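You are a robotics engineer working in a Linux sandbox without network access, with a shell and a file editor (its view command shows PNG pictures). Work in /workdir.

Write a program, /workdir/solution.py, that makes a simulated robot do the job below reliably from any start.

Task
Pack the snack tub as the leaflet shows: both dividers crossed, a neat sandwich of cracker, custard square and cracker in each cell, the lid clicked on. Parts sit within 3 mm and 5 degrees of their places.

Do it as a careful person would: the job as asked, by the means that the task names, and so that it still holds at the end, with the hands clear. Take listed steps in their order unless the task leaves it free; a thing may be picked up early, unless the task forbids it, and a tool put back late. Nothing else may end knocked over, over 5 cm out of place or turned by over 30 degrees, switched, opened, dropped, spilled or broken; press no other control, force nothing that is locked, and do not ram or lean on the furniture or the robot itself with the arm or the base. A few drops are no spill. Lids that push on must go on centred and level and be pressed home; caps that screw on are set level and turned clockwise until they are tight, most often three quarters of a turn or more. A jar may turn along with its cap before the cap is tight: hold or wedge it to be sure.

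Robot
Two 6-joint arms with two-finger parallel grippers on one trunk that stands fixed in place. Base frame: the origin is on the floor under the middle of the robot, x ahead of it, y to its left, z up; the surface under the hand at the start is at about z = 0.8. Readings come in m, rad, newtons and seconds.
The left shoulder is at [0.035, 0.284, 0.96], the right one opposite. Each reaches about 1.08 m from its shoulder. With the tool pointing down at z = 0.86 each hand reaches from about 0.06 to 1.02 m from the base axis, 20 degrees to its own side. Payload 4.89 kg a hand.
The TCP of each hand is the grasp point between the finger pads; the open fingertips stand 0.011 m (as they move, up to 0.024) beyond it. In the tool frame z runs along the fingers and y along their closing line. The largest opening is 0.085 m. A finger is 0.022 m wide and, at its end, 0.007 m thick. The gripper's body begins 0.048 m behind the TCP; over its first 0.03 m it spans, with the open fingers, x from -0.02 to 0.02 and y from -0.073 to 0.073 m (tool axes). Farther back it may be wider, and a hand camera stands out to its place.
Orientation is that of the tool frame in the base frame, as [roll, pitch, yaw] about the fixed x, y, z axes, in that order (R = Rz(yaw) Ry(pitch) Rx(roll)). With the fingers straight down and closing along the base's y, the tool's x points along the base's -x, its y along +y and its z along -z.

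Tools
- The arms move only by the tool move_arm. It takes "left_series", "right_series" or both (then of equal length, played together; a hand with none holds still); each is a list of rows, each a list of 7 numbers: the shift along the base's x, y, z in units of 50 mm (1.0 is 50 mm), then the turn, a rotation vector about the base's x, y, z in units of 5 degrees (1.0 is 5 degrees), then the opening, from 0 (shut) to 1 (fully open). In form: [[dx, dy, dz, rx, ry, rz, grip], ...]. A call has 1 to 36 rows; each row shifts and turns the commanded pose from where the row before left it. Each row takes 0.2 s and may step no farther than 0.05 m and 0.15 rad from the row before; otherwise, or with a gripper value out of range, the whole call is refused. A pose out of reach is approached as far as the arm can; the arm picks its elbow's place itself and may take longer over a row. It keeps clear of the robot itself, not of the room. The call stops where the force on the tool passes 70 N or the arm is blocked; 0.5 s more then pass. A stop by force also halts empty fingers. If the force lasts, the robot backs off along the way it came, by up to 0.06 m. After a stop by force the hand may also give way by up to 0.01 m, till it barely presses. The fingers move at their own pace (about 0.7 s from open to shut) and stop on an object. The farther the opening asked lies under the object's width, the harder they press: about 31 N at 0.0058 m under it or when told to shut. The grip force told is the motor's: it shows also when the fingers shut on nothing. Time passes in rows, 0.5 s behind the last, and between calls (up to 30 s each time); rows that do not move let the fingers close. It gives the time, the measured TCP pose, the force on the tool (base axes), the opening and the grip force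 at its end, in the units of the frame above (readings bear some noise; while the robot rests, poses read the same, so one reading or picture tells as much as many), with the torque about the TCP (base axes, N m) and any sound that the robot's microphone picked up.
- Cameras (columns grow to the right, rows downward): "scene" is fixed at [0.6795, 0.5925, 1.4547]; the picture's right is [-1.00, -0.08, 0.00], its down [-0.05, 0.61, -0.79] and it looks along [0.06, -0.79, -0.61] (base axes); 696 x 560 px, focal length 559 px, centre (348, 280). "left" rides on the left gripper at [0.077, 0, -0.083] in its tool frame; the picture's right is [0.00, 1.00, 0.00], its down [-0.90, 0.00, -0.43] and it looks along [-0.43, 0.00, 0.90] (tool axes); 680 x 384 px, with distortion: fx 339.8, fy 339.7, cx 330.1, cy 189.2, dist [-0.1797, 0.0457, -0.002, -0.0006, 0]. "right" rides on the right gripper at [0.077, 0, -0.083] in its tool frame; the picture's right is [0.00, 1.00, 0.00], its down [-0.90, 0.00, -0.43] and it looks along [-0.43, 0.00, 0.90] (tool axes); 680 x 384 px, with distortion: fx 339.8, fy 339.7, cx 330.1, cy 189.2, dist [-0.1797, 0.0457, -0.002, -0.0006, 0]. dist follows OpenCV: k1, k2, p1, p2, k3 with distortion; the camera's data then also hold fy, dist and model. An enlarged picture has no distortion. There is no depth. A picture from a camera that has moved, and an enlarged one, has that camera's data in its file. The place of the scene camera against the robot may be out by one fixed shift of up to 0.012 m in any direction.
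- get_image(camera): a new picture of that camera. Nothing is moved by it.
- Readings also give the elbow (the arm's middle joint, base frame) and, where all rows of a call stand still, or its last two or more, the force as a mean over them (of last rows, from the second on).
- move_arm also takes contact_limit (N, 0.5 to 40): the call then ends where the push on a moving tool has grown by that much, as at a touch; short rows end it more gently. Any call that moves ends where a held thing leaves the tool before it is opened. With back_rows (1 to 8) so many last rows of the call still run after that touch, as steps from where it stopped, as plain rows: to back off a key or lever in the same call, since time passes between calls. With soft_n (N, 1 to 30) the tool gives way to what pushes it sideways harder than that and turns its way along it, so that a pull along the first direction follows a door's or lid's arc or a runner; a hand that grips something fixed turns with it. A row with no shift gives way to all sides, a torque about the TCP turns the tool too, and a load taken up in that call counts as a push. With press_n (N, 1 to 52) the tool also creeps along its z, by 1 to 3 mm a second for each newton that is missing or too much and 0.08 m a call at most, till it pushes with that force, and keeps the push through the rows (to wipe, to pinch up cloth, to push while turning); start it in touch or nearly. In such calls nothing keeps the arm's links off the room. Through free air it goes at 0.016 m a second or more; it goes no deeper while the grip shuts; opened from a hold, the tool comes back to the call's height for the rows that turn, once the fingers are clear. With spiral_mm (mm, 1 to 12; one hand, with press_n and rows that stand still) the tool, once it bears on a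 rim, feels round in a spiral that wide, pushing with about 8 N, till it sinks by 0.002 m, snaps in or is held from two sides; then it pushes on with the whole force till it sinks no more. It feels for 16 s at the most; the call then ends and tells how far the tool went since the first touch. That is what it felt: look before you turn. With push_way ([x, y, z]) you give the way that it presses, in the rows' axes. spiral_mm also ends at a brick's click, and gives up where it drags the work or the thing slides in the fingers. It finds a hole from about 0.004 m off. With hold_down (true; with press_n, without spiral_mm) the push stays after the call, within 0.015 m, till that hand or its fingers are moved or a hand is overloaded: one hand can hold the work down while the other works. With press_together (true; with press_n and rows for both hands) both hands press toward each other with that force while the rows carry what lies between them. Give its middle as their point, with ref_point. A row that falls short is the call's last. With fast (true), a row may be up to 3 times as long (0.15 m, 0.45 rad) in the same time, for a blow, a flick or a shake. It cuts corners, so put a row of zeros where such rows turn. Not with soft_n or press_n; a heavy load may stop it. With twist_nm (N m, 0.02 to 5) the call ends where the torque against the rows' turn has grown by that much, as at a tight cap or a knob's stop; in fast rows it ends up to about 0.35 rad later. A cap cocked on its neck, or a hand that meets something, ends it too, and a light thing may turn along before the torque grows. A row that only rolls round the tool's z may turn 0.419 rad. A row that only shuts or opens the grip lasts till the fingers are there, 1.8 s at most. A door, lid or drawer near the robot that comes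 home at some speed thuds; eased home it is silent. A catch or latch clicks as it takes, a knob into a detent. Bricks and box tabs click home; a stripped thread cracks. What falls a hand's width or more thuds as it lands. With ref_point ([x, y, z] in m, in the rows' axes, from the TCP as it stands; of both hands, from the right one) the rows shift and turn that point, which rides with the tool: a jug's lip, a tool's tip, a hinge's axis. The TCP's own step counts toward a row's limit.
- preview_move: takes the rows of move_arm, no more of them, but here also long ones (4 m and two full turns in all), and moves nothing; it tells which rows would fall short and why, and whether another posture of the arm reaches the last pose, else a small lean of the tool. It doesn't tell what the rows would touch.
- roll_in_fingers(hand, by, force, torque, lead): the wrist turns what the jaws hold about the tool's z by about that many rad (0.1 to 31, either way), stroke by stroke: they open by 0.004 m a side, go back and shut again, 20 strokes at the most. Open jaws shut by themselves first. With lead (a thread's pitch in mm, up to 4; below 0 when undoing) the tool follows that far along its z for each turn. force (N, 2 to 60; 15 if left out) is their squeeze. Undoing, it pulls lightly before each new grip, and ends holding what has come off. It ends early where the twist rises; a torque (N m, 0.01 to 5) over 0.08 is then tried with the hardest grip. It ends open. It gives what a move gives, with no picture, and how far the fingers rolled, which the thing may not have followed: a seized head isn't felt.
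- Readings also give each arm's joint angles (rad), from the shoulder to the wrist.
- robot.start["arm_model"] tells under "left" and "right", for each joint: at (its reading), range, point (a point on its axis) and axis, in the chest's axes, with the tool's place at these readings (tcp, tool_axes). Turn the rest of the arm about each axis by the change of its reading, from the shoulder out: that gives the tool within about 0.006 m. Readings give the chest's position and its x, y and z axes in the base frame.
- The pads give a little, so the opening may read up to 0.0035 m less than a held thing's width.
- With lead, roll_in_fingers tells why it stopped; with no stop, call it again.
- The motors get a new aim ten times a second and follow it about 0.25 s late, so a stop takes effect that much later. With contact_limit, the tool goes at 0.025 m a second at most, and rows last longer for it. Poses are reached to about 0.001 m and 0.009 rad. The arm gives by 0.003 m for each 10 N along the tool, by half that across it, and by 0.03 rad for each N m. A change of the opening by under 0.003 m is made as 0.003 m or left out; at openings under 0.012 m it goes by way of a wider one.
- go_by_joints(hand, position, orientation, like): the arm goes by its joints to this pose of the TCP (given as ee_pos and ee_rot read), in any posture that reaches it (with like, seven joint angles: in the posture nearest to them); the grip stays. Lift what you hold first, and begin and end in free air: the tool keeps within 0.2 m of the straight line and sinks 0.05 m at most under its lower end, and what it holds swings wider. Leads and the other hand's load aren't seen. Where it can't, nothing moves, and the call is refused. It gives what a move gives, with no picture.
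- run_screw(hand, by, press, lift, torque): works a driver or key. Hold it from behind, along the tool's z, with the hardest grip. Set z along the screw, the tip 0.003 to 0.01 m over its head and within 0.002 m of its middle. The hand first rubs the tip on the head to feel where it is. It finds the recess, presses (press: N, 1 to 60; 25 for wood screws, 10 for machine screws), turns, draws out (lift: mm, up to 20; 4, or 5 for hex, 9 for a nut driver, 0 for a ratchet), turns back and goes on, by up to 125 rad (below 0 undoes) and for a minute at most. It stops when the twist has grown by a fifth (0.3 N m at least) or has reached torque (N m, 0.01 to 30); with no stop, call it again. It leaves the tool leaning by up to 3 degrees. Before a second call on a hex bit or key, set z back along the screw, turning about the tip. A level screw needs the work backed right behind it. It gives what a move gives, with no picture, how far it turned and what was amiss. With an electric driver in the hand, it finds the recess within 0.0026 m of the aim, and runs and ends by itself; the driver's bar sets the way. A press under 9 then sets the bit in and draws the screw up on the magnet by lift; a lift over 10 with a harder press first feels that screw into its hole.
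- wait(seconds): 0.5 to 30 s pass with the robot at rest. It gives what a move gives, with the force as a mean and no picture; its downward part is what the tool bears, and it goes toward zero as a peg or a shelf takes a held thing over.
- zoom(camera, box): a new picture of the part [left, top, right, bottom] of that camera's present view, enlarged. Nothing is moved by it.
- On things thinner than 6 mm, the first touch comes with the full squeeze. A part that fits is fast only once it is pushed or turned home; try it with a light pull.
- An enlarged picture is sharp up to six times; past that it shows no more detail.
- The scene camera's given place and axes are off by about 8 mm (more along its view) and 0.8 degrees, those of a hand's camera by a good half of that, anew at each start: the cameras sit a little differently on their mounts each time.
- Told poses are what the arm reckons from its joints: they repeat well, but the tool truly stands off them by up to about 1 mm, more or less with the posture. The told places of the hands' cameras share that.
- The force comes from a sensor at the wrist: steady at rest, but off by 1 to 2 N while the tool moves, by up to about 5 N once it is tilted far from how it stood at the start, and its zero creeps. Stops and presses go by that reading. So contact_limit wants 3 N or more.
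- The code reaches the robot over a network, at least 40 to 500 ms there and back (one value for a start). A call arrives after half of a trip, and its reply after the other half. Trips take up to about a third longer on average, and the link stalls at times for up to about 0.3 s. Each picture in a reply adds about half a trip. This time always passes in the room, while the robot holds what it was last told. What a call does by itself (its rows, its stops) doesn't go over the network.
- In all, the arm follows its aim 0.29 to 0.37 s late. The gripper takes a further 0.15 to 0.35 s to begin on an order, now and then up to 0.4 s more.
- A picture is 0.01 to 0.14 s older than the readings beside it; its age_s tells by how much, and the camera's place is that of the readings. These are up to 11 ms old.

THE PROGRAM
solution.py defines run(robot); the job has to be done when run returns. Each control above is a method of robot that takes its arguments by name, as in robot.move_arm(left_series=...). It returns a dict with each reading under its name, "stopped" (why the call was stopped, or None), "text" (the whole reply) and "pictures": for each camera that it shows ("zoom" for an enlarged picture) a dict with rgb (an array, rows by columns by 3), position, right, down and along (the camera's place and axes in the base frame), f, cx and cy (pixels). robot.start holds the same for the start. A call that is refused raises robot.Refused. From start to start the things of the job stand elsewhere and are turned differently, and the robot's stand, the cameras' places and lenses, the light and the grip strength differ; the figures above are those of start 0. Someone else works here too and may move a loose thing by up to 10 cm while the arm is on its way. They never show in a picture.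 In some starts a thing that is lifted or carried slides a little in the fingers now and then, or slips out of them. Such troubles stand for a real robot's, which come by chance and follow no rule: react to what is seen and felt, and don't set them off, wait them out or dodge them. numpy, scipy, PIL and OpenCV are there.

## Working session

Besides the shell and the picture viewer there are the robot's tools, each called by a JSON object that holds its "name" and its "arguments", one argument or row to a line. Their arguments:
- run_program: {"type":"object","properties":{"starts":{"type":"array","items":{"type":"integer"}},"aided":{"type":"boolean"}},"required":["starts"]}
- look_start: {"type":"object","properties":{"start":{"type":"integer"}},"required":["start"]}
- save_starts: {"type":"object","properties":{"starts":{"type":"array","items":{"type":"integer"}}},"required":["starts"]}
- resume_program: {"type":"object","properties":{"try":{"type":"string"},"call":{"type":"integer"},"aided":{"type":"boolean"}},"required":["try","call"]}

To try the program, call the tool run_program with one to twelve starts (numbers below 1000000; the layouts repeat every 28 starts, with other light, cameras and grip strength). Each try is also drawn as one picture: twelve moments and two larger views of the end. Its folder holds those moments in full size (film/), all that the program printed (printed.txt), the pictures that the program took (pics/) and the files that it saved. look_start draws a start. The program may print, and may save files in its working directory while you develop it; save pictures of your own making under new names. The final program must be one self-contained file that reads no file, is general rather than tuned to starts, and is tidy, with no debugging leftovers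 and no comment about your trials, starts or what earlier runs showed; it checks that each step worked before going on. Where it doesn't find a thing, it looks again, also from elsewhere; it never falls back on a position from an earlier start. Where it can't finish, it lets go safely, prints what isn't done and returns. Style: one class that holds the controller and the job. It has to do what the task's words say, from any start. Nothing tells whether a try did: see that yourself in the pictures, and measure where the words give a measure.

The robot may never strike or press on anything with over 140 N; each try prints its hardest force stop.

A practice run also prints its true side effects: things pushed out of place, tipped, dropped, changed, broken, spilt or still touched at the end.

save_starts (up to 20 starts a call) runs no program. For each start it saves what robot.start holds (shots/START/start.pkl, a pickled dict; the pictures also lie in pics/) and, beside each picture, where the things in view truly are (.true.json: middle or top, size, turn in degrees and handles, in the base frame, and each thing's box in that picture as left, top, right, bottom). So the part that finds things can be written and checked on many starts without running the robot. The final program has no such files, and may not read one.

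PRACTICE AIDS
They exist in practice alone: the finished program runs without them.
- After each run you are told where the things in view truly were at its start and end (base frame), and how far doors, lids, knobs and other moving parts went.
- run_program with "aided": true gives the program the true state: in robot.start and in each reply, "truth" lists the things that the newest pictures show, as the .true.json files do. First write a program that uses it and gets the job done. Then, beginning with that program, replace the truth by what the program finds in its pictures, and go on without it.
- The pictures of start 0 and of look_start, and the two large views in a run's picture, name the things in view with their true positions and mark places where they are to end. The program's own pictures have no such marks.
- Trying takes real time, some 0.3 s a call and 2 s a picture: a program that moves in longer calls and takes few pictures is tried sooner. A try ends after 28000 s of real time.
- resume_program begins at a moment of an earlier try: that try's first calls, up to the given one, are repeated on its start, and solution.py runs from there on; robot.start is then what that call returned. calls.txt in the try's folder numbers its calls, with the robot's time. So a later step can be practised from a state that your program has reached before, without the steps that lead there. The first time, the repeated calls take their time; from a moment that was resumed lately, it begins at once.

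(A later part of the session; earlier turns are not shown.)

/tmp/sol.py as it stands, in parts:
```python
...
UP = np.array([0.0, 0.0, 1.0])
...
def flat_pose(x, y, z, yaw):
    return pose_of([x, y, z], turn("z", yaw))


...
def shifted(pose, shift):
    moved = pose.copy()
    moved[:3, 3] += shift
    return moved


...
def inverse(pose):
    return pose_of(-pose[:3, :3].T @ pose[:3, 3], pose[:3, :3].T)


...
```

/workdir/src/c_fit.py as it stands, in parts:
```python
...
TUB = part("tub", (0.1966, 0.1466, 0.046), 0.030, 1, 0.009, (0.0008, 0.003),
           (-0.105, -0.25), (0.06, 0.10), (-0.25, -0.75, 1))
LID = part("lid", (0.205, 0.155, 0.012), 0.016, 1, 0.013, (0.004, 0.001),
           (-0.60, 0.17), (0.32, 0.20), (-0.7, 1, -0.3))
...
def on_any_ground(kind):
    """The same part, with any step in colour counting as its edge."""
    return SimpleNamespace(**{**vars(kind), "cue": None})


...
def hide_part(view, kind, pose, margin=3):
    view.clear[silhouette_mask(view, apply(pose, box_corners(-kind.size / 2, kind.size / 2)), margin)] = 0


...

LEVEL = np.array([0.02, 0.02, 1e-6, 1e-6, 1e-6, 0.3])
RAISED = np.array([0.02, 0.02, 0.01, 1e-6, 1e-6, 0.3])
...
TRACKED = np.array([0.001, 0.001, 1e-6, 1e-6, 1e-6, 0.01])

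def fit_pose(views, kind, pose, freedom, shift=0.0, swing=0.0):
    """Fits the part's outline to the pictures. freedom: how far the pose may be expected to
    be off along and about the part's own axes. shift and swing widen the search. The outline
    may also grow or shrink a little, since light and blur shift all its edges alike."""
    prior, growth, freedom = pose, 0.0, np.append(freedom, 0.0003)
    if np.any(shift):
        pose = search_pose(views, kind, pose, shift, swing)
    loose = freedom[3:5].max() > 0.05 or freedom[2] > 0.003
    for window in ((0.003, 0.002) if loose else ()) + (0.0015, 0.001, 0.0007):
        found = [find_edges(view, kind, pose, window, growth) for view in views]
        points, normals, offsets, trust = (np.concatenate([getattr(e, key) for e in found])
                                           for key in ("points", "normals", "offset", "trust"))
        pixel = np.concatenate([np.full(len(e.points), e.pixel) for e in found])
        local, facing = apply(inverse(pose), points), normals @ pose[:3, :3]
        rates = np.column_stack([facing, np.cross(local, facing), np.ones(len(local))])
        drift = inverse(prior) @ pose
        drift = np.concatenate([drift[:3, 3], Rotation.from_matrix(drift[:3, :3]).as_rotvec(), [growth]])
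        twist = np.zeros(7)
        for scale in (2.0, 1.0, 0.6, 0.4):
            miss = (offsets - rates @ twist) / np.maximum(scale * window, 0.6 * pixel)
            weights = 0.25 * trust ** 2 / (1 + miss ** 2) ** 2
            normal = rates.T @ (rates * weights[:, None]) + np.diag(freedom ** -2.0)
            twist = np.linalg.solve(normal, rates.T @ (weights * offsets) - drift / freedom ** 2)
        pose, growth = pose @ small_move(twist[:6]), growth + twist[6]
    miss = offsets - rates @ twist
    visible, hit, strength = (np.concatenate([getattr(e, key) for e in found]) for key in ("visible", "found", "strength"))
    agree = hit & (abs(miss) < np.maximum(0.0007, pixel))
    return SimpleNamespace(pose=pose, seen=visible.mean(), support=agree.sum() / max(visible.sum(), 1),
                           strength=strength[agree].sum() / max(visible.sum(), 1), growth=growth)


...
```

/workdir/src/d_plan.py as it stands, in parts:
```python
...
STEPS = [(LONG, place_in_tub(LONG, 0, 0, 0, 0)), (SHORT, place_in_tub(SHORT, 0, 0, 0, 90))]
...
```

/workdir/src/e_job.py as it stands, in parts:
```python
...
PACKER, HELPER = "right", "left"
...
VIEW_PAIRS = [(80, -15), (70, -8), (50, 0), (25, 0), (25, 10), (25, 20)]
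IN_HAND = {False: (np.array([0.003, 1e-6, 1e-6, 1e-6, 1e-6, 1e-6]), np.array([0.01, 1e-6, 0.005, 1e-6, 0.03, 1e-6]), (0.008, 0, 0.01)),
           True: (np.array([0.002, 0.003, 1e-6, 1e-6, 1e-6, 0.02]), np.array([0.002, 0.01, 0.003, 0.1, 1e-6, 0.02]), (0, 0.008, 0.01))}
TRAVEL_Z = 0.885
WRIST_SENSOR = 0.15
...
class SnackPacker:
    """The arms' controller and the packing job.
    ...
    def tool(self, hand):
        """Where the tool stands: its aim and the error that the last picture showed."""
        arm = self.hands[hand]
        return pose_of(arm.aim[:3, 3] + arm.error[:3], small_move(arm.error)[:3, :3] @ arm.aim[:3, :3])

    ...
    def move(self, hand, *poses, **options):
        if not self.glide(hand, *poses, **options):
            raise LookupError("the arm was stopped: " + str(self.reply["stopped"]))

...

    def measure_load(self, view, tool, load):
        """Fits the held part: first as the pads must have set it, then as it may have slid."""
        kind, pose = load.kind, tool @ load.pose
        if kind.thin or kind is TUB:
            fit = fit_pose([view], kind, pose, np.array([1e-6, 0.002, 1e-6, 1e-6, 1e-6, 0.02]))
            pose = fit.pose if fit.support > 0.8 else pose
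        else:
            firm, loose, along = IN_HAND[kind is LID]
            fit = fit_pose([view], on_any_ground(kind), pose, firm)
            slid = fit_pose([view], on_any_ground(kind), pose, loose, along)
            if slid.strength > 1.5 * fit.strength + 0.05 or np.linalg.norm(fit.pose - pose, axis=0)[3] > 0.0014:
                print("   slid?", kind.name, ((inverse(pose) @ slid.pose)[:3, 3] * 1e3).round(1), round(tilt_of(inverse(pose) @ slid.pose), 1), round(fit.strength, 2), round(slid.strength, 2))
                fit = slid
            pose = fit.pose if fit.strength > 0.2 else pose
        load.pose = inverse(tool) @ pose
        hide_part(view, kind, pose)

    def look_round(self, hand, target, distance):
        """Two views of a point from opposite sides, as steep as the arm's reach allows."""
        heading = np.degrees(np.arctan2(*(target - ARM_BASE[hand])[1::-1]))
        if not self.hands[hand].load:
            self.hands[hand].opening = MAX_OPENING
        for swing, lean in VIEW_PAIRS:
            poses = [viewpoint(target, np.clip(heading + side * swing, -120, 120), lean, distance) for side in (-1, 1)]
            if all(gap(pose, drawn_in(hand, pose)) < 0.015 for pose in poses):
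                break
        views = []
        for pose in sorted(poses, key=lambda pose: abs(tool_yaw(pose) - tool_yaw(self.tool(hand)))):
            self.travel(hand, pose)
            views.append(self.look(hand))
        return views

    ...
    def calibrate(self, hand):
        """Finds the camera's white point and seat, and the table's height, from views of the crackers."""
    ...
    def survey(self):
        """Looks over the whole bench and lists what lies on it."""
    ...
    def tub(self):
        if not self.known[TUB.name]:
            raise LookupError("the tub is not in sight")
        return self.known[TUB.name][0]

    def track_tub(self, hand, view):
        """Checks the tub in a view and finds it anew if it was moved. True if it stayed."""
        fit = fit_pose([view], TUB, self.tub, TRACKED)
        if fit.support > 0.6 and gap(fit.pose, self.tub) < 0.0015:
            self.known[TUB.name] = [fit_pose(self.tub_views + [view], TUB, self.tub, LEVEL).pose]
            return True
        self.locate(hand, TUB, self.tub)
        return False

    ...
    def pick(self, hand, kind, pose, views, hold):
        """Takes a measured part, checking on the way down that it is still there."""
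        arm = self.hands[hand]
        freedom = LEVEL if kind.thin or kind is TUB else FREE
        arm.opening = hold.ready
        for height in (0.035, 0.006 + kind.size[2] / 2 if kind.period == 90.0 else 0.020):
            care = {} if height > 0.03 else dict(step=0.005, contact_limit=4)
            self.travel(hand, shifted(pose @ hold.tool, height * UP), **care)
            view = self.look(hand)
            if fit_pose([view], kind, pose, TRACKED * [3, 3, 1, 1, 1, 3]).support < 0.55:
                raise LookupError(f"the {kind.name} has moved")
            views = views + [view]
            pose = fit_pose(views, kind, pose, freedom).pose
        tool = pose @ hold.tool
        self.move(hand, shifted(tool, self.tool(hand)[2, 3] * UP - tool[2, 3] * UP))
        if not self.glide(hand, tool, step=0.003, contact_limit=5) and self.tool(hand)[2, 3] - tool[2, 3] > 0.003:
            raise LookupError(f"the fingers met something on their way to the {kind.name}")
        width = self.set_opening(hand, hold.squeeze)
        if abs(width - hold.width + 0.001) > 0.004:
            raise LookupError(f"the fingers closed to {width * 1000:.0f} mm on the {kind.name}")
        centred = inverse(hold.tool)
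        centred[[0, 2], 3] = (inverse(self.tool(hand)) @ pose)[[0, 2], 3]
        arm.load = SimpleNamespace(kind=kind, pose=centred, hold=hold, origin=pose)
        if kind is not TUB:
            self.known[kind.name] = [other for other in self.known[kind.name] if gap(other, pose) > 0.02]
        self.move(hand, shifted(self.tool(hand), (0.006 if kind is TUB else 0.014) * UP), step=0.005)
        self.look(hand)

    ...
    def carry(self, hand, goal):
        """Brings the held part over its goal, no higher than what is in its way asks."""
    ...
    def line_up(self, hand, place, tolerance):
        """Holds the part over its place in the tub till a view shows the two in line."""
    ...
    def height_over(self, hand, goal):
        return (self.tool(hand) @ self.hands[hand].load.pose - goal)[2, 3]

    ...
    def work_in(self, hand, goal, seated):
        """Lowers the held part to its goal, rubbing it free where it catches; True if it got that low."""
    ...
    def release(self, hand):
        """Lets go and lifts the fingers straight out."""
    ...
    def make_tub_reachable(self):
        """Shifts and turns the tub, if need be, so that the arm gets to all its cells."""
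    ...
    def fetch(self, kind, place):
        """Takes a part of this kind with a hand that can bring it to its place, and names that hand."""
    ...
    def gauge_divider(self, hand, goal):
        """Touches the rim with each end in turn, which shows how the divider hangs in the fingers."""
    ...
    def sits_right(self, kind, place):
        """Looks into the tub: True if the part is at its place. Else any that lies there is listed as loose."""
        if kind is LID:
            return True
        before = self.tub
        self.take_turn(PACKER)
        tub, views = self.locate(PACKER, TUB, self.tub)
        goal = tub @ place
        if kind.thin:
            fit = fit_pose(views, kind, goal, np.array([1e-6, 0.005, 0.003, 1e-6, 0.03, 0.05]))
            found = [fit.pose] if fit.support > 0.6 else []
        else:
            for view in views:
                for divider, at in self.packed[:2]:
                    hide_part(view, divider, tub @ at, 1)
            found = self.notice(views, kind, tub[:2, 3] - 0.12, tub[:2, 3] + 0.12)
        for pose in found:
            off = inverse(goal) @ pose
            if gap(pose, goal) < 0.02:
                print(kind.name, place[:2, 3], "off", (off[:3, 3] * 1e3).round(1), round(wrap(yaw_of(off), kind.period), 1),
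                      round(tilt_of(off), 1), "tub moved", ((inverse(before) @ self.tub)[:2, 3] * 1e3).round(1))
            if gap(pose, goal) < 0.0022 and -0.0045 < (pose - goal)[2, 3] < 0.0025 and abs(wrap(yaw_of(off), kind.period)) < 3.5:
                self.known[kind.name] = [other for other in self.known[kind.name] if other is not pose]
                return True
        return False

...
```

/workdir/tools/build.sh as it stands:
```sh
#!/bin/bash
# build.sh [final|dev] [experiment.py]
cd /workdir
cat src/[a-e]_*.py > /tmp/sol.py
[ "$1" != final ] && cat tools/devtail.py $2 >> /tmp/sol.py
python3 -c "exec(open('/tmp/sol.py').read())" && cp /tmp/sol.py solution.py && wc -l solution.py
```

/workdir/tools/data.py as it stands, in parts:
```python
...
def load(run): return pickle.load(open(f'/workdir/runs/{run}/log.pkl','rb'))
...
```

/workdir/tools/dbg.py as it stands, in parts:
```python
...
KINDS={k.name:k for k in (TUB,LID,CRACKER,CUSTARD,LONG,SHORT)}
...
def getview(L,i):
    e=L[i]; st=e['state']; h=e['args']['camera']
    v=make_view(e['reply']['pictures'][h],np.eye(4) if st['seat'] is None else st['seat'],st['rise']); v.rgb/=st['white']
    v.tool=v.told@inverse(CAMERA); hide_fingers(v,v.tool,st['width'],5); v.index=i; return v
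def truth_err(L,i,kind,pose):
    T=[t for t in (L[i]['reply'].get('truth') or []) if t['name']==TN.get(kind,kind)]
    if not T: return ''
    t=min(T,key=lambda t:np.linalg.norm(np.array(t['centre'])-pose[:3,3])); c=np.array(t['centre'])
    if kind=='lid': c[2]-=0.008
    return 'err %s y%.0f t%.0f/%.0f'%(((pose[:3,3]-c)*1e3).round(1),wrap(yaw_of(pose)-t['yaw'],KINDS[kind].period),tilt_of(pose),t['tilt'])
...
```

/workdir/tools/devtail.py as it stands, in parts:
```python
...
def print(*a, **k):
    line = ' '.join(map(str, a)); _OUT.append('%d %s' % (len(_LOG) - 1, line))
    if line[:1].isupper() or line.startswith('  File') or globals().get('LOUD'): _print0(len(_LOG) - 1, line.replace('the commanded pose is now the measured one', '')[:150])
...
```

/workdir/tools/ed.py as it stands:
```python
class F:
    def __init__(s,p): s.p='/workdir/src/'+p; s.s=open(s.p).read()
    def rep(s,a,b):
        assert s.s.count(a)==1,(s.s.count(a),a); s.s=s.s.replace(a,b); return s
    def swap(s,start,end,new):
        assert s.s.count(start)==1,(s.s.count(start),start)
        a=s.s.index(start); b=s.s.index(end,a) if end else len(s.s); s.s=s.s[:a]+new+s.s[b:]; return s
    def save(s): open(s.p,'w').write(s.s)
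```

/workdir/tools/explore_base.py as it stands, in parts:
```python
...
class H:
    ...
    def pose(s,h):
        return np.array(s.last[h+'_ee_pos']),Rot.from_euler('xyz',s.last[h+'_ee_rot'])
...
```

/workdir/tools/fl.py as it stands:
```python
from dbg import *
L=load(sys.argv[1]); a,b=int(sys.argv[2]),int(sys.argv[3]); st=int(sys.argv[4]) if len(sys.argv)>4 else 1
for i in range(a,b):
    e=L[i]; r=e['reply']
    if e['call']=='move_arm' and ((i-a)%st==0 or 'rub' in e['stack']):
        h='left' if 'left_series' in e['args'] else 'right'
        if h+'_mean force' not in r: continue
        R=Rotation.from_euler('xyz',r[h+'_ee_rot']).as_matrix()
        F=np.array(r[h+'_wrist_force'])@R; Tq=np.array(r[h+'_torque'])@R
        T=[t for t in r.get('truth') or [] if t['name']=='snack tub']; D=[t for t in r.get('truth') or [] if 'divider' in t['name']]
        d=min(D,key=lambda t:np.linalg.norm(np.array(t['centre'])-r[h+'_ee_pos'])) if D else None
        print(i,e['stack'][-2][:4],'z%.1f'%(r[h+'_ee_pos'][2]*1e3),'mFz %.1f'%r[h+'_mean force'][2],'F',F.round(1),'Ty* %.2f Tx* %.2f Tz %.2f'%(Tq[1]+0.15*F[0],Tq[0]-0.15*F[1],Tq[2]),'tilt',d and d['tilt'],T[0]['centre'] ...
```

```bash
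cd /workdir/tools; cat > t_x.py <<'EOF'
from dbg import *
for run in sys.argv[1:]:
    L=load(run); rows=[]
    for i,e in enumerate(L):
        if e['call']!='get_image' or not e['state']['load']: continue
        name=e['state']['load'][0]; kind=KINDS[name]
        if kind.thin or kind is TUB or kind is LID: continue
        n=[n for n in e['notes'] if n['by']=='measure_load'][0]
        v=getview(L,i); pose=n['prior']; K=on_any_ground(kind); E=1e-6
        a=fit_pose([v],K,pose,np.array([0.003,E,E,E,E,E]))
        b=fit_pose([v],K,shifted(pose,-0.005*pose[:3,2]),np.array([E,E,0.01,E,E,E]),(0,0,0.006))
        c=fit_pose([v],K,pose,np.array([0.01,E,E,E,E,E]),(0.008,0,0))
        da,db,dc=[(inverse(pose)@f.pose)[:3,3]*1e3 for f in (a,b,c)]
        if abs(da[0])>1.2 or max(b.strength,c.strength)>a.strength+0.06: print(run[4:],i,name[:4],'firm %.2f %.1f | z %.2f %.1f | x %.2f %.1f'%(a.strength,da[0],b.strength,db[2],c.strength,dc[0]),truth_err(L,i,name,pose))
        rows.append(da[0])
    print(run,len(rows),np.median(rows).round(1),np.std(rows).round(1))
EOF
python3 t_x.py 019_start5 019_start8 019_start13 019_start14 019_start25 018_start0 018_start19 | cut -c1-130 | head -50
```

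```text
start5 607 crac firm 0.72 -1.8 | z 0.82 -2.8 | x 0.72 -1.9 err [-0.6 -0.   2.5] y-0 t1/0
019_start5 30 -0.1 0.4
start8 447 cust firm 0.36 -2.6 | z 0.56 -7.0 | x 0.36 -2.7 err [0.3 0.1 7.9] y0 t0/0
019_start8 40 -0.0 0.5
019_start13 30 -0.0 0.2
019_start14 32 -0.0 0.2
019_start25 35 -0.0 0.3
start0 398 crac firm 0.47 -0.4 | z 0.56 -1.1 | x 0.47 -0.4 err [-0.2 -0.8  1.1] y1 t1/0
start0 521 cust firm 0.92 -2.3 | z 0.96 -2.7 | x 0.92 -2.3 err [ 1.9 -0.2  0.7] y-1 t0/0
start0 632 cust firm 0.89 1.4 | z 0.89 1.8 | x 0.89 1.4 err [ 0.6 -0.1 -2.7] y-0 t14/14
018_start0 35 -0.0 0.5
start19 337 crac firm 0.47 1.0 | z 0.60 -1.3 | x 0.59 -1.0 err [0.9 0.7 0.7] y1 t1/0
start19 339 crac firm 0.87 -1.9 | z 0.90 -2.3 | x 0.87 -1.9 err [0.2 2.3 0.4] y0 t0/1
start19 465 cust firm 0.88 -0.8 | z 0.95 -1.2 | x 0.88 -0.8 err [0.1 0.5 1.6] y0 t11/10
018_start19 32 -0.0 0.5
```

```bash
cd /workdir/tools; cat > /tmp/e2.py <<'EOF'
from ed import F
f=F('e_job.py')
f.swap('    def measure_load(','    def look_round(','''    def measure_load(self, view, tool, load):
        """Fits the held part: first as the pads must have set it, then as it may have slid in them."""
        kind, pose = load.kind, tool @ load.pose
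        if kind.thin or kind is TUB:
            fit = fit_pose([view], kind, pose, freedom(y=0.002, yaw=0.02))
            pose = fit.pose if fit.support > 0.8 else pose
        elif kind is LID:
            fit = fit_pose([view], on_any_ground(kind), pose, freedom(0.002, 0.003, yaw=0.02))
            slid = fit_pose([view], on_any_ground(kind), pose, freedom(0.002, 0.01, 0.005, 0.1, yaw=0.02), (0, 0.008, 0.01))
            pose = slid.pose if slid.strength > fit.strength + 0.12 else fit.pose
        else:
            fit = fit_pose([view], on_any_ground(kind), pose, freedom(x=0.003))
            along = fit_pose([view], on_any_ground(kind), pose, freedom(x=0.01), (0.008, 0, 0))
            down = fit_pose([view], on_any_ground(kind), shifted(pose, -0.005 * UP), freedom(z=0.01), (0, 0, 0.006))
            if along.strength > fit.strength + 0.12:
                fit = along
            if down.strength > fit.strength + 0.07 and (pose - down.pose)[2, 3] > 0.0018:
                fit = down
            if fit is down or fit is along: print("   slid?", kind.name, ((inverse(pose) @ fit.pose)[:3, 3] * 1e3).round(1), round(fit.strength, 2))
            pose = fit.pose if fit.strength > 0.2 else pose
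        load.pose = inverse(tool) @ pose
        hide_part(view, kind, pose)

''')
f.swap('IN_HAND = {','TRAVEL_Z =','')
f.rep('''        freedom = LEVEL if kind.thin or kind is TUB else FREE
''','')
f.rep('''            pose = fit_pose(views, kind, pose, freedom).pose
''','''            pose = fit_pose(views, kind, pose, LEVEL if kind.thin or kind is TUB else FREE).pose
''')
f.rep('TRACKED * [3, 3, 1, 1, 1, 3]','freedom(0.003, 0.003, yaw=0.03)')
f.rep('fit_pose([view], TUB, self.tub, TRACKED)','fit_pose([view], TUB, self.tub, freedom(0.001, 0.001, yaw=0.01))')
f.rep('np.array([1e-6, 0.005, 0.003, 1e-6, 0.03, 0.05])','freedom(y=0.005, z=0.003, pitch=0.03, yaw=0.05)')
f.save()
f=F('c_fit.py')
f.swap('LEVEL = np.array(','def fit_pose(','''def freedom(x=1e-6, y=1e-6, z=1e-6, roll=1e-6, pitch=1e-6, yaw=1e-6):
    """How far a pose may be expected to be off along and about the part's own axes."""
    return np.array([x, y, z, roll, pitch, yaw])


LEVEL = freedom(0.02, 0.02, yaw=0.3)
FREE = freedom(0.02, 0.02, 0.01, 0.2, 0.2, 0.3)


''')
f.swap('def fit_pose(','    if np.any(shift):','''def fit_pose(views, kind, pose, spread, shift=0.0, swing=0.0):
    """Fits the part's outline to the pictures. spread is its freedom; shift and swing widen the
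    search. The outline may also grow or shrink a little, since light and blur shift all edges alike."""
    prior, growth, spread = pose, 0.0, np.append(spread, 0.0003)
''')
f.rep('loose = freedom[3:5].max() > 0.05 or freedom[2] > 0.003','loose = spread[3:5].max() > 0.05 or spread[2] > 0.003')
f.rep('np.diag(freedom ** -2.0)','np.diag(spread ** -2.0)').rep('drift / freedom ** 2','drift / spread ** 2')
f.save()
EOF
PYTHONPATH=. python3 /tmp/e2.py; grep -n "RAISED\|TRACKED" ../src/*.py
cat > x_div.py <<'EOF'
def experiment(robot):
    """insert each divider several times with deliberate errors"""
    P=SnackPacker(robot); rng=np.random.default_rng(int(abs(robot.start['right_ee_pos'][0])*1e4))
    for hand in (PACKER, HELPER): P.calibrate(hand)
    P.survey(); P.make_tub_reachable()
    for kind,place in STEPS[:2]:
        hand=P.fetch(kind,place)
        P.carry(hand,P.tub@place); P.gauge_divider(hand,P.tub@place)
        for k in range(4):
            P.line_up(hand,place,0.0004)
            load=P.hands[hand].load
            e=rng.uniform(-1,1,3)*[1.0,1.0,1.2]*1e-3
            d=flat_pose(e[0],e[1],0,np.degrees(2*e[2]/kind.size[0]))
            P.move(hand,P.tool(hand)@load.pose@d@inverse(load.pose),step=0.003)
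            n=len(_LOG)
            ok=P.work_in(hand,P.tub@place,0.004)
            T=[t for t in P.reply['truth'] if t['name']==kind.name]
            print('Try',kind.name,(e*1e3).round(1),ok,len(_LOG)-n,T and T[0]['tilt'])
            if k<3:
                P.move(hand,shifted(P.tool(hand),(0.048-P.height_over(hand,P.tub@place))*UP),step=0.002)
        P.release(hand); print('Sits',P.sits_right(kind,place)); P.packed.append((kind,place))
EOF
./build.sh dev /workdir/tools/x_div.py
```

```text
1425 solution.py
```

{"name": "run_program", "arguments": {
  "starts": [10,22,0,3],
  "aided": true
}}

```text
start 10: the program ran to its end; ended at 1854 s after 957 calls; force stops 0; side effects: none; picture: runs/020_start10/film.png
truly, at the start (base frame, m): snack tub middle [0.892, -0.162, 0.823], turned -99.0 degrees; long divider middle [0.9, -0.416, 0.823], turned -70.0 degrees; short divider middle [0.848, -0.435, 0.823], turned -70.0 degrees; plain cracker middle [0.653, 0.175, 0.817], turned -88.0 degrees; plain cracker middle [0.723, 0.175, 0.817], turned -88.0 degrees; custard square middle [0.728, -0.18, 0.813], turned 123.0 degrees; plain cracker middle [0.653, 0.085, 0.817], turned -91.0 degrees; plain cracker middle [0.723, 0.085, 0.817], turned -92.0 degrees; custard square middle [0.623, -0.412, 0.81], turned -48.0 degrees; plain cracker middle [0.653, -0.005, 0.817], turned -90.0 degrees; plain cracker middle [0.723, -0.005, 0.817], turned -92.0 degrees; custard square middle [0.615, -0.241, 0.813], turned -104.0 degrees; plain cracker middle [0.653, -0.095, 0.817], turned -88.0 degrees; plain cracker middle [0.723, -0.095, 0.817], turned -89.0 degrees; custard square middle [0.734, -0.285, 0.813], turned -31.0 degrees; snack tub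 lid middle [0.921, 0.133, 0.814], turned -62.0 degrees
truly, at the end (base frame, m): snack tub middle [0.867, -0.166, 0.823], turned -94.0 degrees; long divider middle [0.867, -0.165, 0.819], turned -94.0 degrees; short divider middle [0.867, -0.165, 0.819], turned -4.0 degrees; plain cracker middle [0.723, 0.175, 0.817], turned -88.0 degrees; custard square middle [0.728, -0.18, 0.813], turned 123.0 degrees; plain cracker middle [0.653, 0.085, 0.817], turned -91.0 degrees; plain cracker middle [0.723, 0.085, 0.817], turned -92.0 degrees; custard square middle [0.623, -0.412, 0.81], turned -48.0 degrees; plain cracker middle [0.653, -0.005, 0.817], turned -90.0 degrees; plain cracker middle [0.723, -0.005, 0.817], turned -92.0 degrees; custard square middle [0.615, -0.241, 0.813], turned -104.0 degrees; plain cracker middle [0.653, -0.095, 0.817], turned -88.0 degrees; plain cracker middle [0.723, -0.095, 0.817], turned -89.0 degrees; custard square middle [0.734, -0.285, 0.813], turned -31.0 degrees; snack tub lid middle [0.921, 0.133, 0.814], turned -62.0 degrees; custard board middle [0.688, -0.28, 0.804], turned -90.0 degrees
221 Try long divider [-0.6  0.8 -0.6] True 90 0
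310 Try long divider [ 0.1 -0.2 -0.1] True 80 1
400 Try long divider [0.9 0.8 0.9] True 85 0
491 Try long divider [ 0.8  0.  -0.3] True 80 0
498 Sits True
648 Try short divider [-0.1 -0.   0.5] True 95 0
749 Try short divider [0.9 0.  1.1] True 96 1
850 Try short divider [-0.6  0.1 -0.1] True 96 1
950 Try short divider [ 0.7 -0.2 -0.4] True 87 1
957 Sits True

start 22: the program ran to its end; ended at 3242 s after 1342 calls; force stops 0; side effects: none; picture: runs/020_start22/film.png
truly, at the start (base frame, m): snack tub middle [0.947, -0.182, 0.823], turned -124.0 degrees; long divider middle [0.959, -0.46, 0.823], turned -60.0 degrees; short divider middle [0.91, -0.488, 0.823], turned -60.0 degrees; plain cracker middle [0.691, 0.105, 0.817], turned -90.0 degrees; plain cracker middle [0.761, 0.103, 0.817], turned -90.0 degrees; custard square middle [0.773, -0.288, 0.813], turned -87.0 degrees; plain cracker middle [0.688, 0.016, 0.817], turned -93.0 degrees; plain cracker middle [0.758, 0.013, 0.817], turned -94.0 degrees; custard square middle [0.794, -0.542, 0.805], turned -162.0 degrees; plain cracker middle [0.686, -0.074, 0.817], turned -92.0 degrees; plain cracker middle [0.756, -0.077, 0.817], turned -94.0 degrees; custard square middle [0.678, -0.3, 0.813], turned 29.0 degrees; plain cracker middle [0.683, -0.164, 0.817], turned -89.0 degrees; plain cracker middle [0.753, -0.167, 0.817], turned -91.0 degrees; custard square middle [0.71, -0.383, 0.813], turned -89.0 degrees; snack tub lid middle [0.916, 0.08, 0.814], turned -109.0 degrees
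truly, at the end (base frame, m): snack tub middle [0.889, -0.206, 0.823], turned -86.0 degrees; long divider middle [0.885, -0.206, 0.819], turned 97.0 degrees; short divider middle [0.89, -0.205, 0.834], turned 3.0 degrees; plain cracker middle [0.691, 0.105, 0.817], turned -90.0 degrees; plain cracker middle [0.761, 0.103, 0.817], turned -90.0 degrees; custard square middle [0.773, -0.288, 0.813], turned -87.0 degrees; plain cracker middle [0.688, 0.016, 0.817], turned -93.0 degrees; plain cracker middle [0.758, 0.013, 0.817], turned -94.0 degrees; custard square middle [0.794, -0.542, 0.805], turned -162.0 degrees; plain cracker middle [0.686, -0.074, 0.817], turned -92.0 degrees; plain cracker middle [0.756, -0.077, 0.817], turned -94.0 degrees; custard square middle [0.678, -0.3, 0.813], turned 29.0 degrees; plain cracker middle [0.683, -0.164, 0.817], turned -89.0 degrees; plain cracker middle [0.753, -0.167, 0.817], turned -91.0 degrees; custard square middle [0.71, -0.383, 0.813], turned -89.0 degrees; snack tub lid middle [0.916, 0.08, 0.814], turned -109.0 degrees
212 Try long divider [-1.   0.7  0.8] True 81 2
412 Try long divider [-0.2  0.5 -0.2] True 189 0
520 Try long divider [ 0.8 -0.5 -0.5] True 99 0
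732 Try long divider [0.1 0.5 0.4] True 207 5
739 Sits False
937 Try short divider [-0.2 -0.2  0.9] False 143 3
1083 Try short divider [ 0.7 -0.8 -1.2] False 139 1
1230 Try short divider [-0.9 -0.2  1.1] False 142 1
1335 Try short divider [-0.9  0.2 -0.7] False 92 0
1342 Sits False

start 0: the program ran to its end; ended at 2352 s after 1114 calls; force stops 0; side effects: none; picture: runs/020_start0/film.png
truly, at the start (base frame, m): snack tub middle [0.894, -0.205, 0.823], turned 91.0 degrees; long divider middle [0.891, -0.437, 0.823], turned -104.0 degrees; short divider middle [0.836, -0.424, 0.823], turned -104.0 degrees; plain cracker middle [0.662, 0.111, 0.817], turned -90.0 degrees; plain cracker middle [0.732, 0.109, 0.817], turned -90.0 degrees; custard square middle [0.649, -0.247, 0.813], turned -93.0 degrees; plain cracker middle [0.66, 0.021, 0.817], turned -92.0 degrees; plain cracker middle [0.73, 0.019, 0.817], turned -93.0 degrees; custard square middle [0.74, -0.354, 0.813], turned -19.0 degrees; plain cracker middle [0.658, -0.069, 0.817], turned -92.0 degrees; plain cracker middle [0.728, -0.071, 0.817], turned -93.0 degrees; custard square middle [0.718, -0.471, 0.805], turned 70.0 degrees; plain cracker middle [0.657, -0.159, 0.817], turned -89.0 degrees; plain cracker middle [0.727, -0.161, 0.817], turned -90.0 degrees; custard square middle [0.759, -0.254, 0.813], turned 168.0 degrees; snack tub lid middle [0.898, 0.083, 0.814], turned -87.0 degrees
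truly, at the end (base frame, m): snack tub middle [0.896, -0.208, 0.823], turned 90.0 degrees; long divider middle [0.896, -0.208, 0.819], turned 90.0 degrees; short divider middle [0.896, -0.208, 0.819], turned 0.0 degrees; plain cracker middle [0.662, 0.111, 0.817], turned -90.0 degrees; plain cracker middle [0.732, 0.109, 0.817], turned -90.0 degrees; custard square middle [0.649, -0.247, 0.813], turned -93.0 degrees; plain cracker middle [0.66, 0.021, 0.817], turned -92.0 degrees; plain cracker middle [0.73, 0.019, 0.817], turned -93.0 degrees; custard square middle [0.74, -0.354, 0.813], turned -19.0 degrees; plain cracker middle [0.658, -0.069, 0.817], turned -92.0 degrees; plain cracker middle [0.728, -0.071, 0.817], turned -93.0 degrees; custard square middle [0.718, -0.471, 0.805], turned 70.0 degrees; plain cracker middle [0.657, -0.159, 0.817], turned -89.0 degrees; plain cracker middle [0.727, -0.161, 0.817], turned -90.0 degrees; custard square middle [0.759, -0.254, 0.813], turned 168.0 degrees; snack tub lid middle [0.898, 0.083, 0.814], turned -87.0 degrees
200 Try long divider [ 0.4  0.7 -0.5] True 86 0
445 Try long divider [ 0.9 -0.4  1.1] True 232 1
533 Try long divider [-0.3 -0.6  0.2] True 85 1
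621 Try long divider [ 0.9 -0.7  0.5] True 79 1
628 Sits True
787 Try short divider [0.7 0.3 0.2] True 96 0
878 Try short divider [ 0.2  0.3 -0. ] True 84 0
976 Try short divider [-0.9  0.   0.1] True 93 0
1107 Try short divider [ 0.5 -0.3 -0.7] True 118 1
1114 Sits True

start 3: the program ran to its end; ended at 164 s after 83 calls; force stops 0; side effects: none; picture: runs/020_start3/film.png
truly, at the start (base frame, m): snack tub middle [0.935, -0.117, 0.823], turned -87.0 degrees; long divider middle [0.953, -0.359, 0.823], turned -99.0 degrees; short divider middle [0.898, -0.35, 0.823], turned -99.0 degrees; plain cracker middle [0.685, 0.2, 0.817], turned -84.0 degrees; plain cracker middle [0.754, 0.205, 0.817], turned -84.0 degrees; custard square middle [0.778, -0.199, 0.813], turned 149.0 degrees; plain cracker middle [0.691, 0.11, 0.817], turned -87.0 degrees; plain cracker middle [0.761, 0.115, 0.817], turned -88.0 degrees; custard square middle [0.689, -0.338, 0.813], turned 27.0 degrees; plain cracker middle [0.697, 0.021, 0.817], turned -86.0 degrees; plain cracker middle [0.767, 0.025, 0.817], turned -88.0 degrees; custard square middle [0.674, -0.194, 0.813], turned -176.0 degrees; plain cracker middle [0.704, -0.069, 0.817], turned -83.0 degrees; plain cracker middle [0.773, -0.064, 0.817], turned -85.0 degrees; custard square middle [0.812, -0.494, 0.805], turned -142.0 degrees; snack tub lid middle [0.919, 0.136, 0.814], turned -84.0 degrees
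truly, at the end (base frame, m): snack tub middle [0.906, -0.137, 0.823], turned -87.0 degrees; long divider middle [0.953, -0.359, 0.823], turned -99.0 degrees; short divider middle [0.898, -0.35, 0.823], turned -99.0 degrees; plain cracker middle [0.685, 0.2, 0.817], turned -84.0 degrees; plain cracker middle [0.754, 0.205, 0.817], turned -84.0 degrees; custard square middle [0.778, -0.199, 0.813], turned 149.0 degrees; plain cracker middle [0.691, 0.11, 0.817], turned -87.0 degrees; plain cracker middle [0.761, 0.115, 0.817], turned -88.0 degrees; custard square middle [0.689, -0.338, 0.813], turned 27.0 degrees; plain cracker middle [0.697, 0.021, 0.817], turned -86.0 degrees; plain cracker middle [0.767, 0.025, 0.817], turned -88.0 degrees; custard square middle [0.674, -0.194, 0.813], turned -176.0 degrees; plain cracker middle [0.704, -0.069, 0.817], turned -83.0 degrees; plain cracker middle [0.773, -0.064, 0.817], turned -85.0 degrees; custard square middle [0.812, -0.494, 0.805], turned -142.0 degrees; snack tub lid middle [0.919, 0.136, 0.814], turned -84.0 degrees
  File "solution.py", line 1207, in fetch
  File "solution.py", line 1196, in hand_across
RuntimeError: the long divider is out of reach
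```

```bash
cd /workdir/tools; for s in 10 22 0; do echo == $s; awk '/caught/{printf "%s:%.1f/%s ", $1,$4*1000,$5; next} {print}' ../runs/020_start$s/out.txt | cut -c1-700; done
```

```text
== 10
124    sags [ 0.0008 -0.0003]
175:22.3/0 177:22.3/1 181:21.1/2 183:21.1/3 221:-0.4/4 221 Try long divider [-0.6  0.8 -0.6] True 90 0
310:1.4/0 310 Try long divider [ 0.1 -0.2 -0.1] True 80 1
326:42.3/0 360:23.3/1 400:0.8/1 400 Try long divider [0.9 0.8 0.9] True 85 0
491:0.8/0 491 Try long divider [ 0.8  0.  -0.3] True 80 0
498 long divider [0. 0.] off [ 0.   0.2 -0.3] -0.2 0.3 tub moved [-0.2 -0.3]
498 Sits True
548    sags [-0.0002  0.0003]
597:22.4/0 600:21.8/1 603:21.2/2 606:20.6/3 608:20.6/4 610:20.6/5 648:-0.4/6 648 Try short divider [-0.1 -0.   0.5] True 95 0
700:21.1/0 702:21.1/1 704:21.1/2 707:20.5/3 710:19.9/4 712:19.9/5 726:13.3/6 749:0.8/1 749 Try short divider [0.9 0.  1.1] True 96 1
765:41.9/0 767:41.9/1 769:41.9/2 771:41.9/3 773:41.9/4 812:19.9/5 814:19.9/1 826:13.9/2 850:0.8/1 850 Try short divider [-0.6  0.1 -0.1] True 96 1
877:40.4/0 913:20.0/1 915:20.0/1 950:0.2/2 950 Try short divider [ 0.7 -0.2 -0.4] True 87 1
957 short divider [0. 0.] off [-0.  -0.6  0.5] -0.0 0.2 tub moved [0.5 0. ]
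957 Sits True
== 22
124    sags [ 0.0078 -0.0003]
212:0.2/0 212 Try long divider [-1.   0.7  0.8] True 81 2
412:1.4/0 412 Try long divider [-0.2  0.5 -0.2] True 189 0
432:41.8/0 455:29.3/1 470:21.6/1 472:21.6/1 474:21.6/2 477:21.0/3 479:21.0/4 482:20.4/5 520:-0.4/6 520 Try long divider [ 0.8 -0.5 -0.5] True 99 0
573:20.5/0 575:20.5/1 578:19.9/2 580:19.9/3 583:19.3/4 586:18.7/5 590:18.1/6 592:18.1/1 594:18.1/2 596:18.1/3 599:17.5/4 601:17.5/5 605:16.9/6 609:16.3/7 611:16.3/8 615:15.7/9 617:15.7/1 620:15.1/2 622:15.1/3 625:14.5/4 627:14.5/5 631:13.9/6 636:12.7/7 638:12.7/1 640:12.7/2 642:12.7/3 645:12.1/4 647:12.1/5 650:12.1/6 654:11.5/7 656:11.5/8 659:11.5/9 663:10.9/10 668:9.7/11 670:9.7/1 672:9.7/2 674:9.7/3 676:9.7/4 678:9.7/5 682:9.1/6 685:9.1/7 687:9.1/8 692:7.9/9 697:6.8/10 699:6.8/1 701:6.8/2 703:6.8/3 705:6.8/4 707:6.8/5 710:6.8/6 713:6.8/7 717:5.6/8 720:5.6/9 723:5.6/10 726:5.6/11 732:3.8/12 732 Try long divider [0.1 0.5 0.4] True 207 5
739 long divider [0. 0.] off [-0.   4.7 10.8] 3.2 1.0 tub moved [ 0.1 -4. ]
739 Sits False
789    sags [ 0.0008 -0.0003]
825:30.1/0 827:30.1/1 843:21.7/2 845:21.7/1 847:21.7/2 849:21.7/3 851:21.7/4 853:21.7/5 858:20.5/6 861:20.5/7 864:19.9/8 867:19.9/9 871:19.3/10 873:19.3/1 875:19.3/2 877:19.3/3 879:19.3/4 881:19.3/5 884:19.3/6 889:18.1/7 891:18.1/8 894:18.1/9 898:17.5/10 906:14.5/11 908:14.5/1 910:14.5/2 912:14.5/3 914:14.5/4 916:14.5/5 919:14.5/6 922:14.5/7 925:13.9/8 928:13.9/9 931:13.9/10 934:13.9/11 937:13.9/12 937 Try short divider [-0.2 -0.2  0.9] False 143 3
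950:45.3/0 977:30.4/1 979:30.4/1 989:25.7/2 992:25.1/1 994:25.1/2 997:24.5/3 999:24.5/4 1002:23.9/5 1005:23.9/6 1009:23.3/7 1011:23.3/1 1013:23.3/2 1015:23.3/3 1018:22.7/4 1020:22.7/5 1026:20.9/6 1028:20.9/1 1030:20.9/2 1032:20.9/3 1034:20.9/4 1036:20.9/5 1039:20.9/6 1053:14.4/7 1055:14.4/1 1057:14.4/2 1059:14.4/3 1061:14.4/4 1063:14.4/5 1066:14.4/6 1069:14.4/7 1071:14.4/8 1074:14.4/9 1077:14.4/10 1080:14.4/11 1083:14.4/12 1083 Try short divider [ 0.7 -0.8 -1.2] False 139 1
1102:40.0/0 1104:40.0/1 1106:40.0/2 1108:40.0/3 1110:40.0/4 1141:22.7/5 1143:22.7/1 1145:22.7/2 1147:22.7/3 1149:22.7/4 1151:22.7/5 1155:22.2/6 1158:22.2/7 1162:21.0/8 1165:21.0/9 1168:21.0/10 1172:20.4/11 1174:20.4/1 1176:20.4/2 1178:20.4/3 1180:20.4/4 1182:20.4/5 1185:20.4/6 1198:14.4/7 1200:14.4/1 1202:14.4/2 1204:14.4/3 1206:14.4/4 1208:14.4/5 1211:14.4/6 1214:14.4/7 1216:14.4/8 1219:14.4/9 1222:14.4/10 1225:14.4/11 1230:13.2/12 1230 Try short divider [-0.9 -0.2  1.1] False 142 1
1256:41.3/0 1303:14.5/1 1305:14.5/1 1307:14.5/2 1309:14.5/3 1311:14.5/4 1313:14.5/5 1316:14.5/6 1319:14.5/7 1321:14.5/8 1324:14.5/9 1327:14.5/10 1332:13.3/11 1335:13.3/12 1335 Try short divider [-0.9  0.2 -0.7] False 92 0
1342 short divider [0. 0.] off [-0.   0.5  9.3] 0.9 4.7 tub moved [-1.2  0.8]
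1342 Sits False
== 0
107    sags [-0.0012  0.0003]
158:22.7/0 161:22.1/1 163:22.1/2 200:1.3/3 200 Try long divider [ 0.4  0.7 -0.5] True 86 0
356:30.8/0 394:9.2/1 396:9.2/1 399:8.6/2 401:8.6/3 403:8.6/4 405:8.6/5 410:7.4/6 413:7.4/7 415:7.4/8 418:7.4/9 424:5.6/10 426:5.6/1 428:5.6/2 430:5.6/3 432:5.6/4 435:5.0/5 438:5.0/6 442:4.4/7 445:3.8/8 445 Try long divider [ 0.9 -0.4  1.1] True 232 1
492:22.2/0 494:22.2/1 526:4.3/2 528:4.3/1 530:4.3/2 533:3.7/3 533 Try long divider [-0.3 -0.6  0.2] True 85 1
579:26.5/0 582:25.9/1 621:3.8/2 621 Try long divider [ 0.9 -0.7  0.5] True 79 1
628 long divider [0. 0.] off [-0.  -0.2  1.8] -0.2 0.4 tub moved [ 0.6 -1. ]
628 Sits True
682    sags [-0.0012 -0.0017]
701:42.8/0 749:15.2/1 751:15.2/1 753:15.2/2 755:15.2/3 757:15.2/4 759:15.2/5 787:0.2/6 787 Try short divider [0.7 0.3 0.2] True 96 0
836:22.9/0 839:22.3/1 878:0.2/2 878 Try short divider [ 0.2  0.3 -0. ] True 84 0
894:42.6/0 896:42.6/1 899:42.0/2 901:42.0/3 903:42.0/4 950:15.1/5 976:0.8/1 976 Try short divider [-0.9  0.   0.1] True 93 0
999:42.3/0 1034:22.7/1 1037:22.1/1 1039:22.1/2 1041:22.1/3 1043:22.1/4 1045:22.1/5 1049:21.5/6 1052:21.5/7 1054:21.5/8 1058:20.9/9 1073:13.8/10 1075:13.8/1 1077:13.8/2 1079:13.8/3 1081:13.8/4 1083:13.8/5 1107:1.3/6 1107 Try short divider [ 0.5 -0.3 -0.7] True 118 1
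1114 short divider [0. 0.] off [-0.   0.   0.5] 0.3 0.2 tub moved [-1.6 -0.7]
1114 Sits True
```

```bash
cd /workdir/tools; python3 fl.py 020_start22 88 125 1 | cut -c1-90 | head -24; echo; python3 fl.py 020_start22 566 612 1 | cut -c1-100; python3 dbg.py 020_start22 show 525 735 738 739 2>&1 | tail -1; python3 dbg.py 020_start22 fits 520 535 | cut -c1-150
```

```text
88 trav z907.7 mFz -0.3 F [ 0.1 -1.5  0.4] Ty* -0.01 Tx* -0.00 Tz 0.00 tilt 0 [0.888, -0.2
90 gaug z907.5 mFz -0.5 F [-0.2 -1.1  0.7] Ty* -0.01 Tx* 0.03 Tz -0.00 tilt 0 [0.888, -0.2
91 sink z907.5 mFz -0.5 F [-0.3 -1.   0.5] Ty* 0.00 Tx* 0.02 Tz -0.00 tilt 0 [0.888, -0.20
92 sink z906.5 mFz 0.2 F [-0.2 -0.5 -0.2] Ty* 0.01 Tx* 0.01 Tz -0.01 tilt 0 [0.888, -0.206
93 sink z905.6 mFz 0.2 F [-0.4 -1.3 -0.1] Ty* 0.01 Tx* 0.02 Tz -0.01 tilt 0 [0.888, -0.206
94 sink z904.5 mFz 0.5 F [-0.2 -1.  -0.5] Ty* -0.00 Tx* 0.01 Tz -0.01 tilt 0 [0.888, -0.20
95 sink z903.4 mFz 0.3 F [ 0.3 -1.1 -0.2] Ty* 0.00 Tx* 0.02 Tz -0.02 tilt 0 [0.888, -0.206
96 sink z902.4 mFz -0.2 F [ 0.5 -0.9  0.2] Ty* 0.00 Tx* 0.01 Tz -0.01 tilt 0 [0.888, -0.20
97 sink z901.4 mFz -0.2 F [ 0.3 -1.8  0.3] Ty* -0.00 Tx* 0.01 Tz -0.01 tilt 0 [0.888, -0.2
98 sink z900.2 mFz -0.0 F [ 0.4 -1.7 -0.1] Ty* -0.01 Tx* 0.02 Tz -0.01 tilt 0 [0.888, -0.2
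99 sink z899.2 mFz 0.1 F [ 0.1 -1.4 -0.4] Ty* -0.01 Tx* -0.01 Tz -0.01 tilt 0 [0.888, -0.2
100 sink z898.0 mFz 0.5 F [-0.3 -1.9 -0.9] Ty* -0.00 Tx* 0.01 Tz -0.02 tilt 0 [0.888, -0.2
101 sink z897.2 mFz 0.6 F [ 0.2 -1.6 -0.7] Ty* -0.00 Tx* -0.01 Tz -0.02 tilt 0 [0.888, -0.
102 sink z896.0 mFz 0.2 F [ 0.7 -1.3 -0.2] Ty* 0.02 Tx* 0.01 Tz -0.02 tilt 0 [0.888, -0.20
103 sink z896.0 mFz 0.1 F [ 0.4 -1.3 -0.1] Ty* 0.01 Tx* 0.01 Tz -0.02 tilt 0 [0.888, -0.20
104 sink z894.8 mFz 0.6 F [ 0.5 -1.8 -0.5] Ty* 0.01 Tx* 0.01 Tz -0.02 tilt 0 [0.888, -0.20
105 sink z894.0 mFz 1.3 F [-0.3 -1.8 -1.1] Ty* -0.01 Tx* 0.00 Tz -0.02 tilt 0 [0.888, -0.2
107 gaug z901.2 mFz 0.1 F [ 0.  -1.8 -0.1] Ty* -0.01 Tx* 0.00 Tz 0.00 tilt 0 [0.888, -0.20
108 sink z901.2 mFz 0.1 F [-0.3 -1.7  0. ] Ty* -0.02 Tx* -0.01 Tz -0.00 tilt 0 [0.888, -0.
109 sink z900.2 mFz -0.8 F [-0.4 -0.4  0.7] Ty* -0.01 Tx* -0.01 Tz -0.01 tilt 0 [0.888, -0
110 sink z899.1 mFz -0.2 F [ 0.2 -1.2  0.2] Ty* -0.02 Tx* -0.01 Tz -0.02 tilt 0 [0.888, -0
111 sink z898.1 mFz -0.1 F [ 0.3 -1.1  0.1] Ty* 0.00 Tx* 0.00 Tz -0.02 tilt 0 [0.888, -0.2
112 sink z897.3 mFz -0.0 F [ 0.1 -1.3 -0.2] Ty* -0.01 Tx* -0.00 Tz -0.02 tilt 0 [0.888, -0
113 sink z896.2 mFz -0.1 F [-0.4 -1.  -0.1] Ty* -0.00 Tx* 0.01 Tz -0.03 tilt 0 [0.888, -0.

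566 sink z869.9 mFz 0.2 F [ 0.1  1.4 -0.4] Ty* 0.03 Tx* -0.03 Tz -0.03 tilt 0 [0.889, -0.204]
567 sink z869.9 mFz 0.2 F [ 0.2  1.2 -0.1] Ty* 0.04 Tx* -0.02 Tz -0.03 tilt 0 [0.889, -0.204]
568 sink z868.9 mFz 0.4 F [-0.3  1.3 -0.5] Ty* 0.02 Tx* -0.03 Tz -0.02 tilt 0 [0.889, -0.204]
569 sink z868.8 mFz 0.4 F [-0.1  1.2 -0.6] Ty* 0.03 Tx* -0.04 Tz -0.03 tilt 0 [0.889, -0.204]
570 sink z867.9 mFz -0.0 F [ 0.3  0.7 -0.1] Ty* 0.04 Tx* -0.02 Tz -0.03 tilt 0 [0.889, -0.204]
571 sink z867.9 mFz -0.1 F [-0.1  1.1  0. ] Ty* 0.02 Tx* -0.03 Tz -0.03 tilt 0 [0.889, -0.204]
572 sink z867.0 mFz 0.6 F [-0.4  0.5 -0.4] Ty* -0.04 Tx* -0.04 Tz -0.03 tilt 0 [0.889, -0.204]
573 sink z866.5 mFz 1.5 F [-0.2  0.4 -1.6] Ty* -0.16 Tx* -0.01 Tz -0.02 tilt 1 [0.889, -0.204]
575 sink z866.8 mFz 1.1 F [-0.5  1.  -0.9] Ty* -0.20 Tx* -0.04 Tz -0.02 tilt 1 [0.889, -0.204]
577 sink z866.4 mFz 0.8 F [-0.   0.8 -0.8] Ty* -0.02 Tx* -0.02 Tz -0.02 tilt 1 [0.889, -0.204]
578 sink z865.8 mFz 1.9 F [-0.1  1.4 -1.9] Ty* -0.17 Tx* -0.12 Tz -0.04 tilt 1 [0.89, -0.204]
580 sink z866.0 mFz 1.4 F [ 0.   0.9 -1.4] Ty* -0.15 Tx* -0.03 Tz -0.02 tilt 1 [0.89, -0.204]
582 sink z866.1 mFz 0.2 F [ 0.   0.8 -0.1] Ty* -0.08 Tx* -0.02 Tz -0.00 tilt 1 [0.89, -0.203]
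583 sink z865.7 mFz 1.2 F [ 0.   1.1 -1.3] Ty* -0.18 Tx* -0.03 Tz 0.00 tilt 1 [0.89, -0.203]
585 sink z865.3 mFz 0.7 F [ 0.4  1.5 -0.8] Ty* -0.06 Tx* -0.03 Tz -0.01 tilt 1 [0.89, -0.203]
586 sink z864.9 mFz 1.6 F [ 0.3  1.2 -1.5] Ty* -0.16 Tx* -0.02 Tz 0.00 tilt 1 [0.89, -0.203]
589 sink z864.5 mFz -0.2 F [-0.3  0.4  0.4] Ty* -0.01 Tx* -0.01 Tz -0.00 tilt 2 [0.89, -0.203]
590 sink z863.6 mFz 1.3 F [-0.1  0.7 -1.6] Ty* -0.16 Tx* 0.00 Tz -0.02 tilt 2 [0.89, -0.203]
592 sink z863.8 mFz 0.1 F [-0.3  0.9 -0.1] Ty* -0.08 Tx* -0.03 Tz -0.02 tilt 2 [0.89, -0.204]
594 sink z863.6 mFz 1.1 F [-0.2  0.8 -0.9] Ty* -0.11 Tx* 0.01 Tz 0.01 tilt 2 [0.89, -0.204]
596 sink z863.6 mFz 0.7 F [ 0.3  0.3 -0.6] Ty* -0.09 Tx* -0.01 Tz -0.00 tilt 2 [0.889, -0.204]
598 sink z863.8 mFz 0.1 F [-0.7  0.8  0. ] Ty* -0.02 Tx* -0.03 Tz -0.01 tilt 2 [0.89, -0.204]
599 sink z863.2 mFz 1.2 F [-0.1  0.9 -1.4] Ty* -0.13 Tx* -0.02 Tz -0.01 tilt 2 [0.89, -0.204]
601 sink z863.2 mFz 0.8 F [-0.3  0.3 -1. ] Ty* -0.11 Tx* -0.02 Tz -0.01 tilt 2 [0.89, -0.204]
604 sink z863.1 mFz 1.1 F [-1.3  0.8 -0.9] Ty* -0.08 Tx* -0.01 Tz -0.01 tilt 2 [0.89, -0.203]
605 sink z862.9 mFz 2.0 F [-0.7  0.7 -2.2] Ty* -0.14 Tx* -0.01 Tz -0.01 tilt 2 [0.89, -0.203]
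608 sink z862.8 mFz 0.5 F [-0.3  0.6 -0.7] Ty* -0.10 Tx* -0.01 Tz -0.00 tilt 2 [0.89, -0.203]
609 sink z862.3 mFz 1.4 F [-0.2  0.5 -1.3] Ty* -0.18 Tx* -0.03 Tz -0.01 tilt 3 [0.89, -0.203]
611 sink z862.1 mFz 1.7 F [-0.  -0.5 -1.7] Ty* -0.17 Tx* 0.04 Tz 0.01 tilt 3 [0.89, -0.203]
KeyError: 'state'
522 IMG line_up/_look
      measure_load long divider sup 0.61 str 0.43 seen 0.22 g-0.1 [ 0.8875 -0.2029  0.8653] 95.97 err [-1.5  1.1 -0.7] y-0 t0/0
      track_tub tub sup 0.91 str 0.71 seen 0.57 g-0.0 [ 0.8883 -0.2025  0.823 ] 96.03 err [-0.7  1.5 -0. ] y0 t0/0
      track_tub tub sup 0.81 str 0.65 seen 0.65 g0.1 [ 0.8873 -0.2032  0.823 ] 96.63 err [-1.7  0.8 -0. ] y1 t0/0
524 IMG line_up/_look
      measure_load long divider sup 0.61 str 0.43 seen 0.22 g-0.1 [ 0.8881 -0.203   0.8666] 96.55 err [-0.9  1.  -0.4] y1 t0/0
      track_tub tub sup 0.90 str 0.70 seen 0.57 g-0.1 [ 0.8881 -0.203   0.823 ] 96.05 err [-0.9  1.  -0. ] y0 t0/0
      track_tub tub sup 0.88 str 0.71 seen 0.65 g0.1 [ 0.8873 -0.2032  0.823 ] 96.60 err [-1.7  0.8 -0. ] y1 t0/0
```

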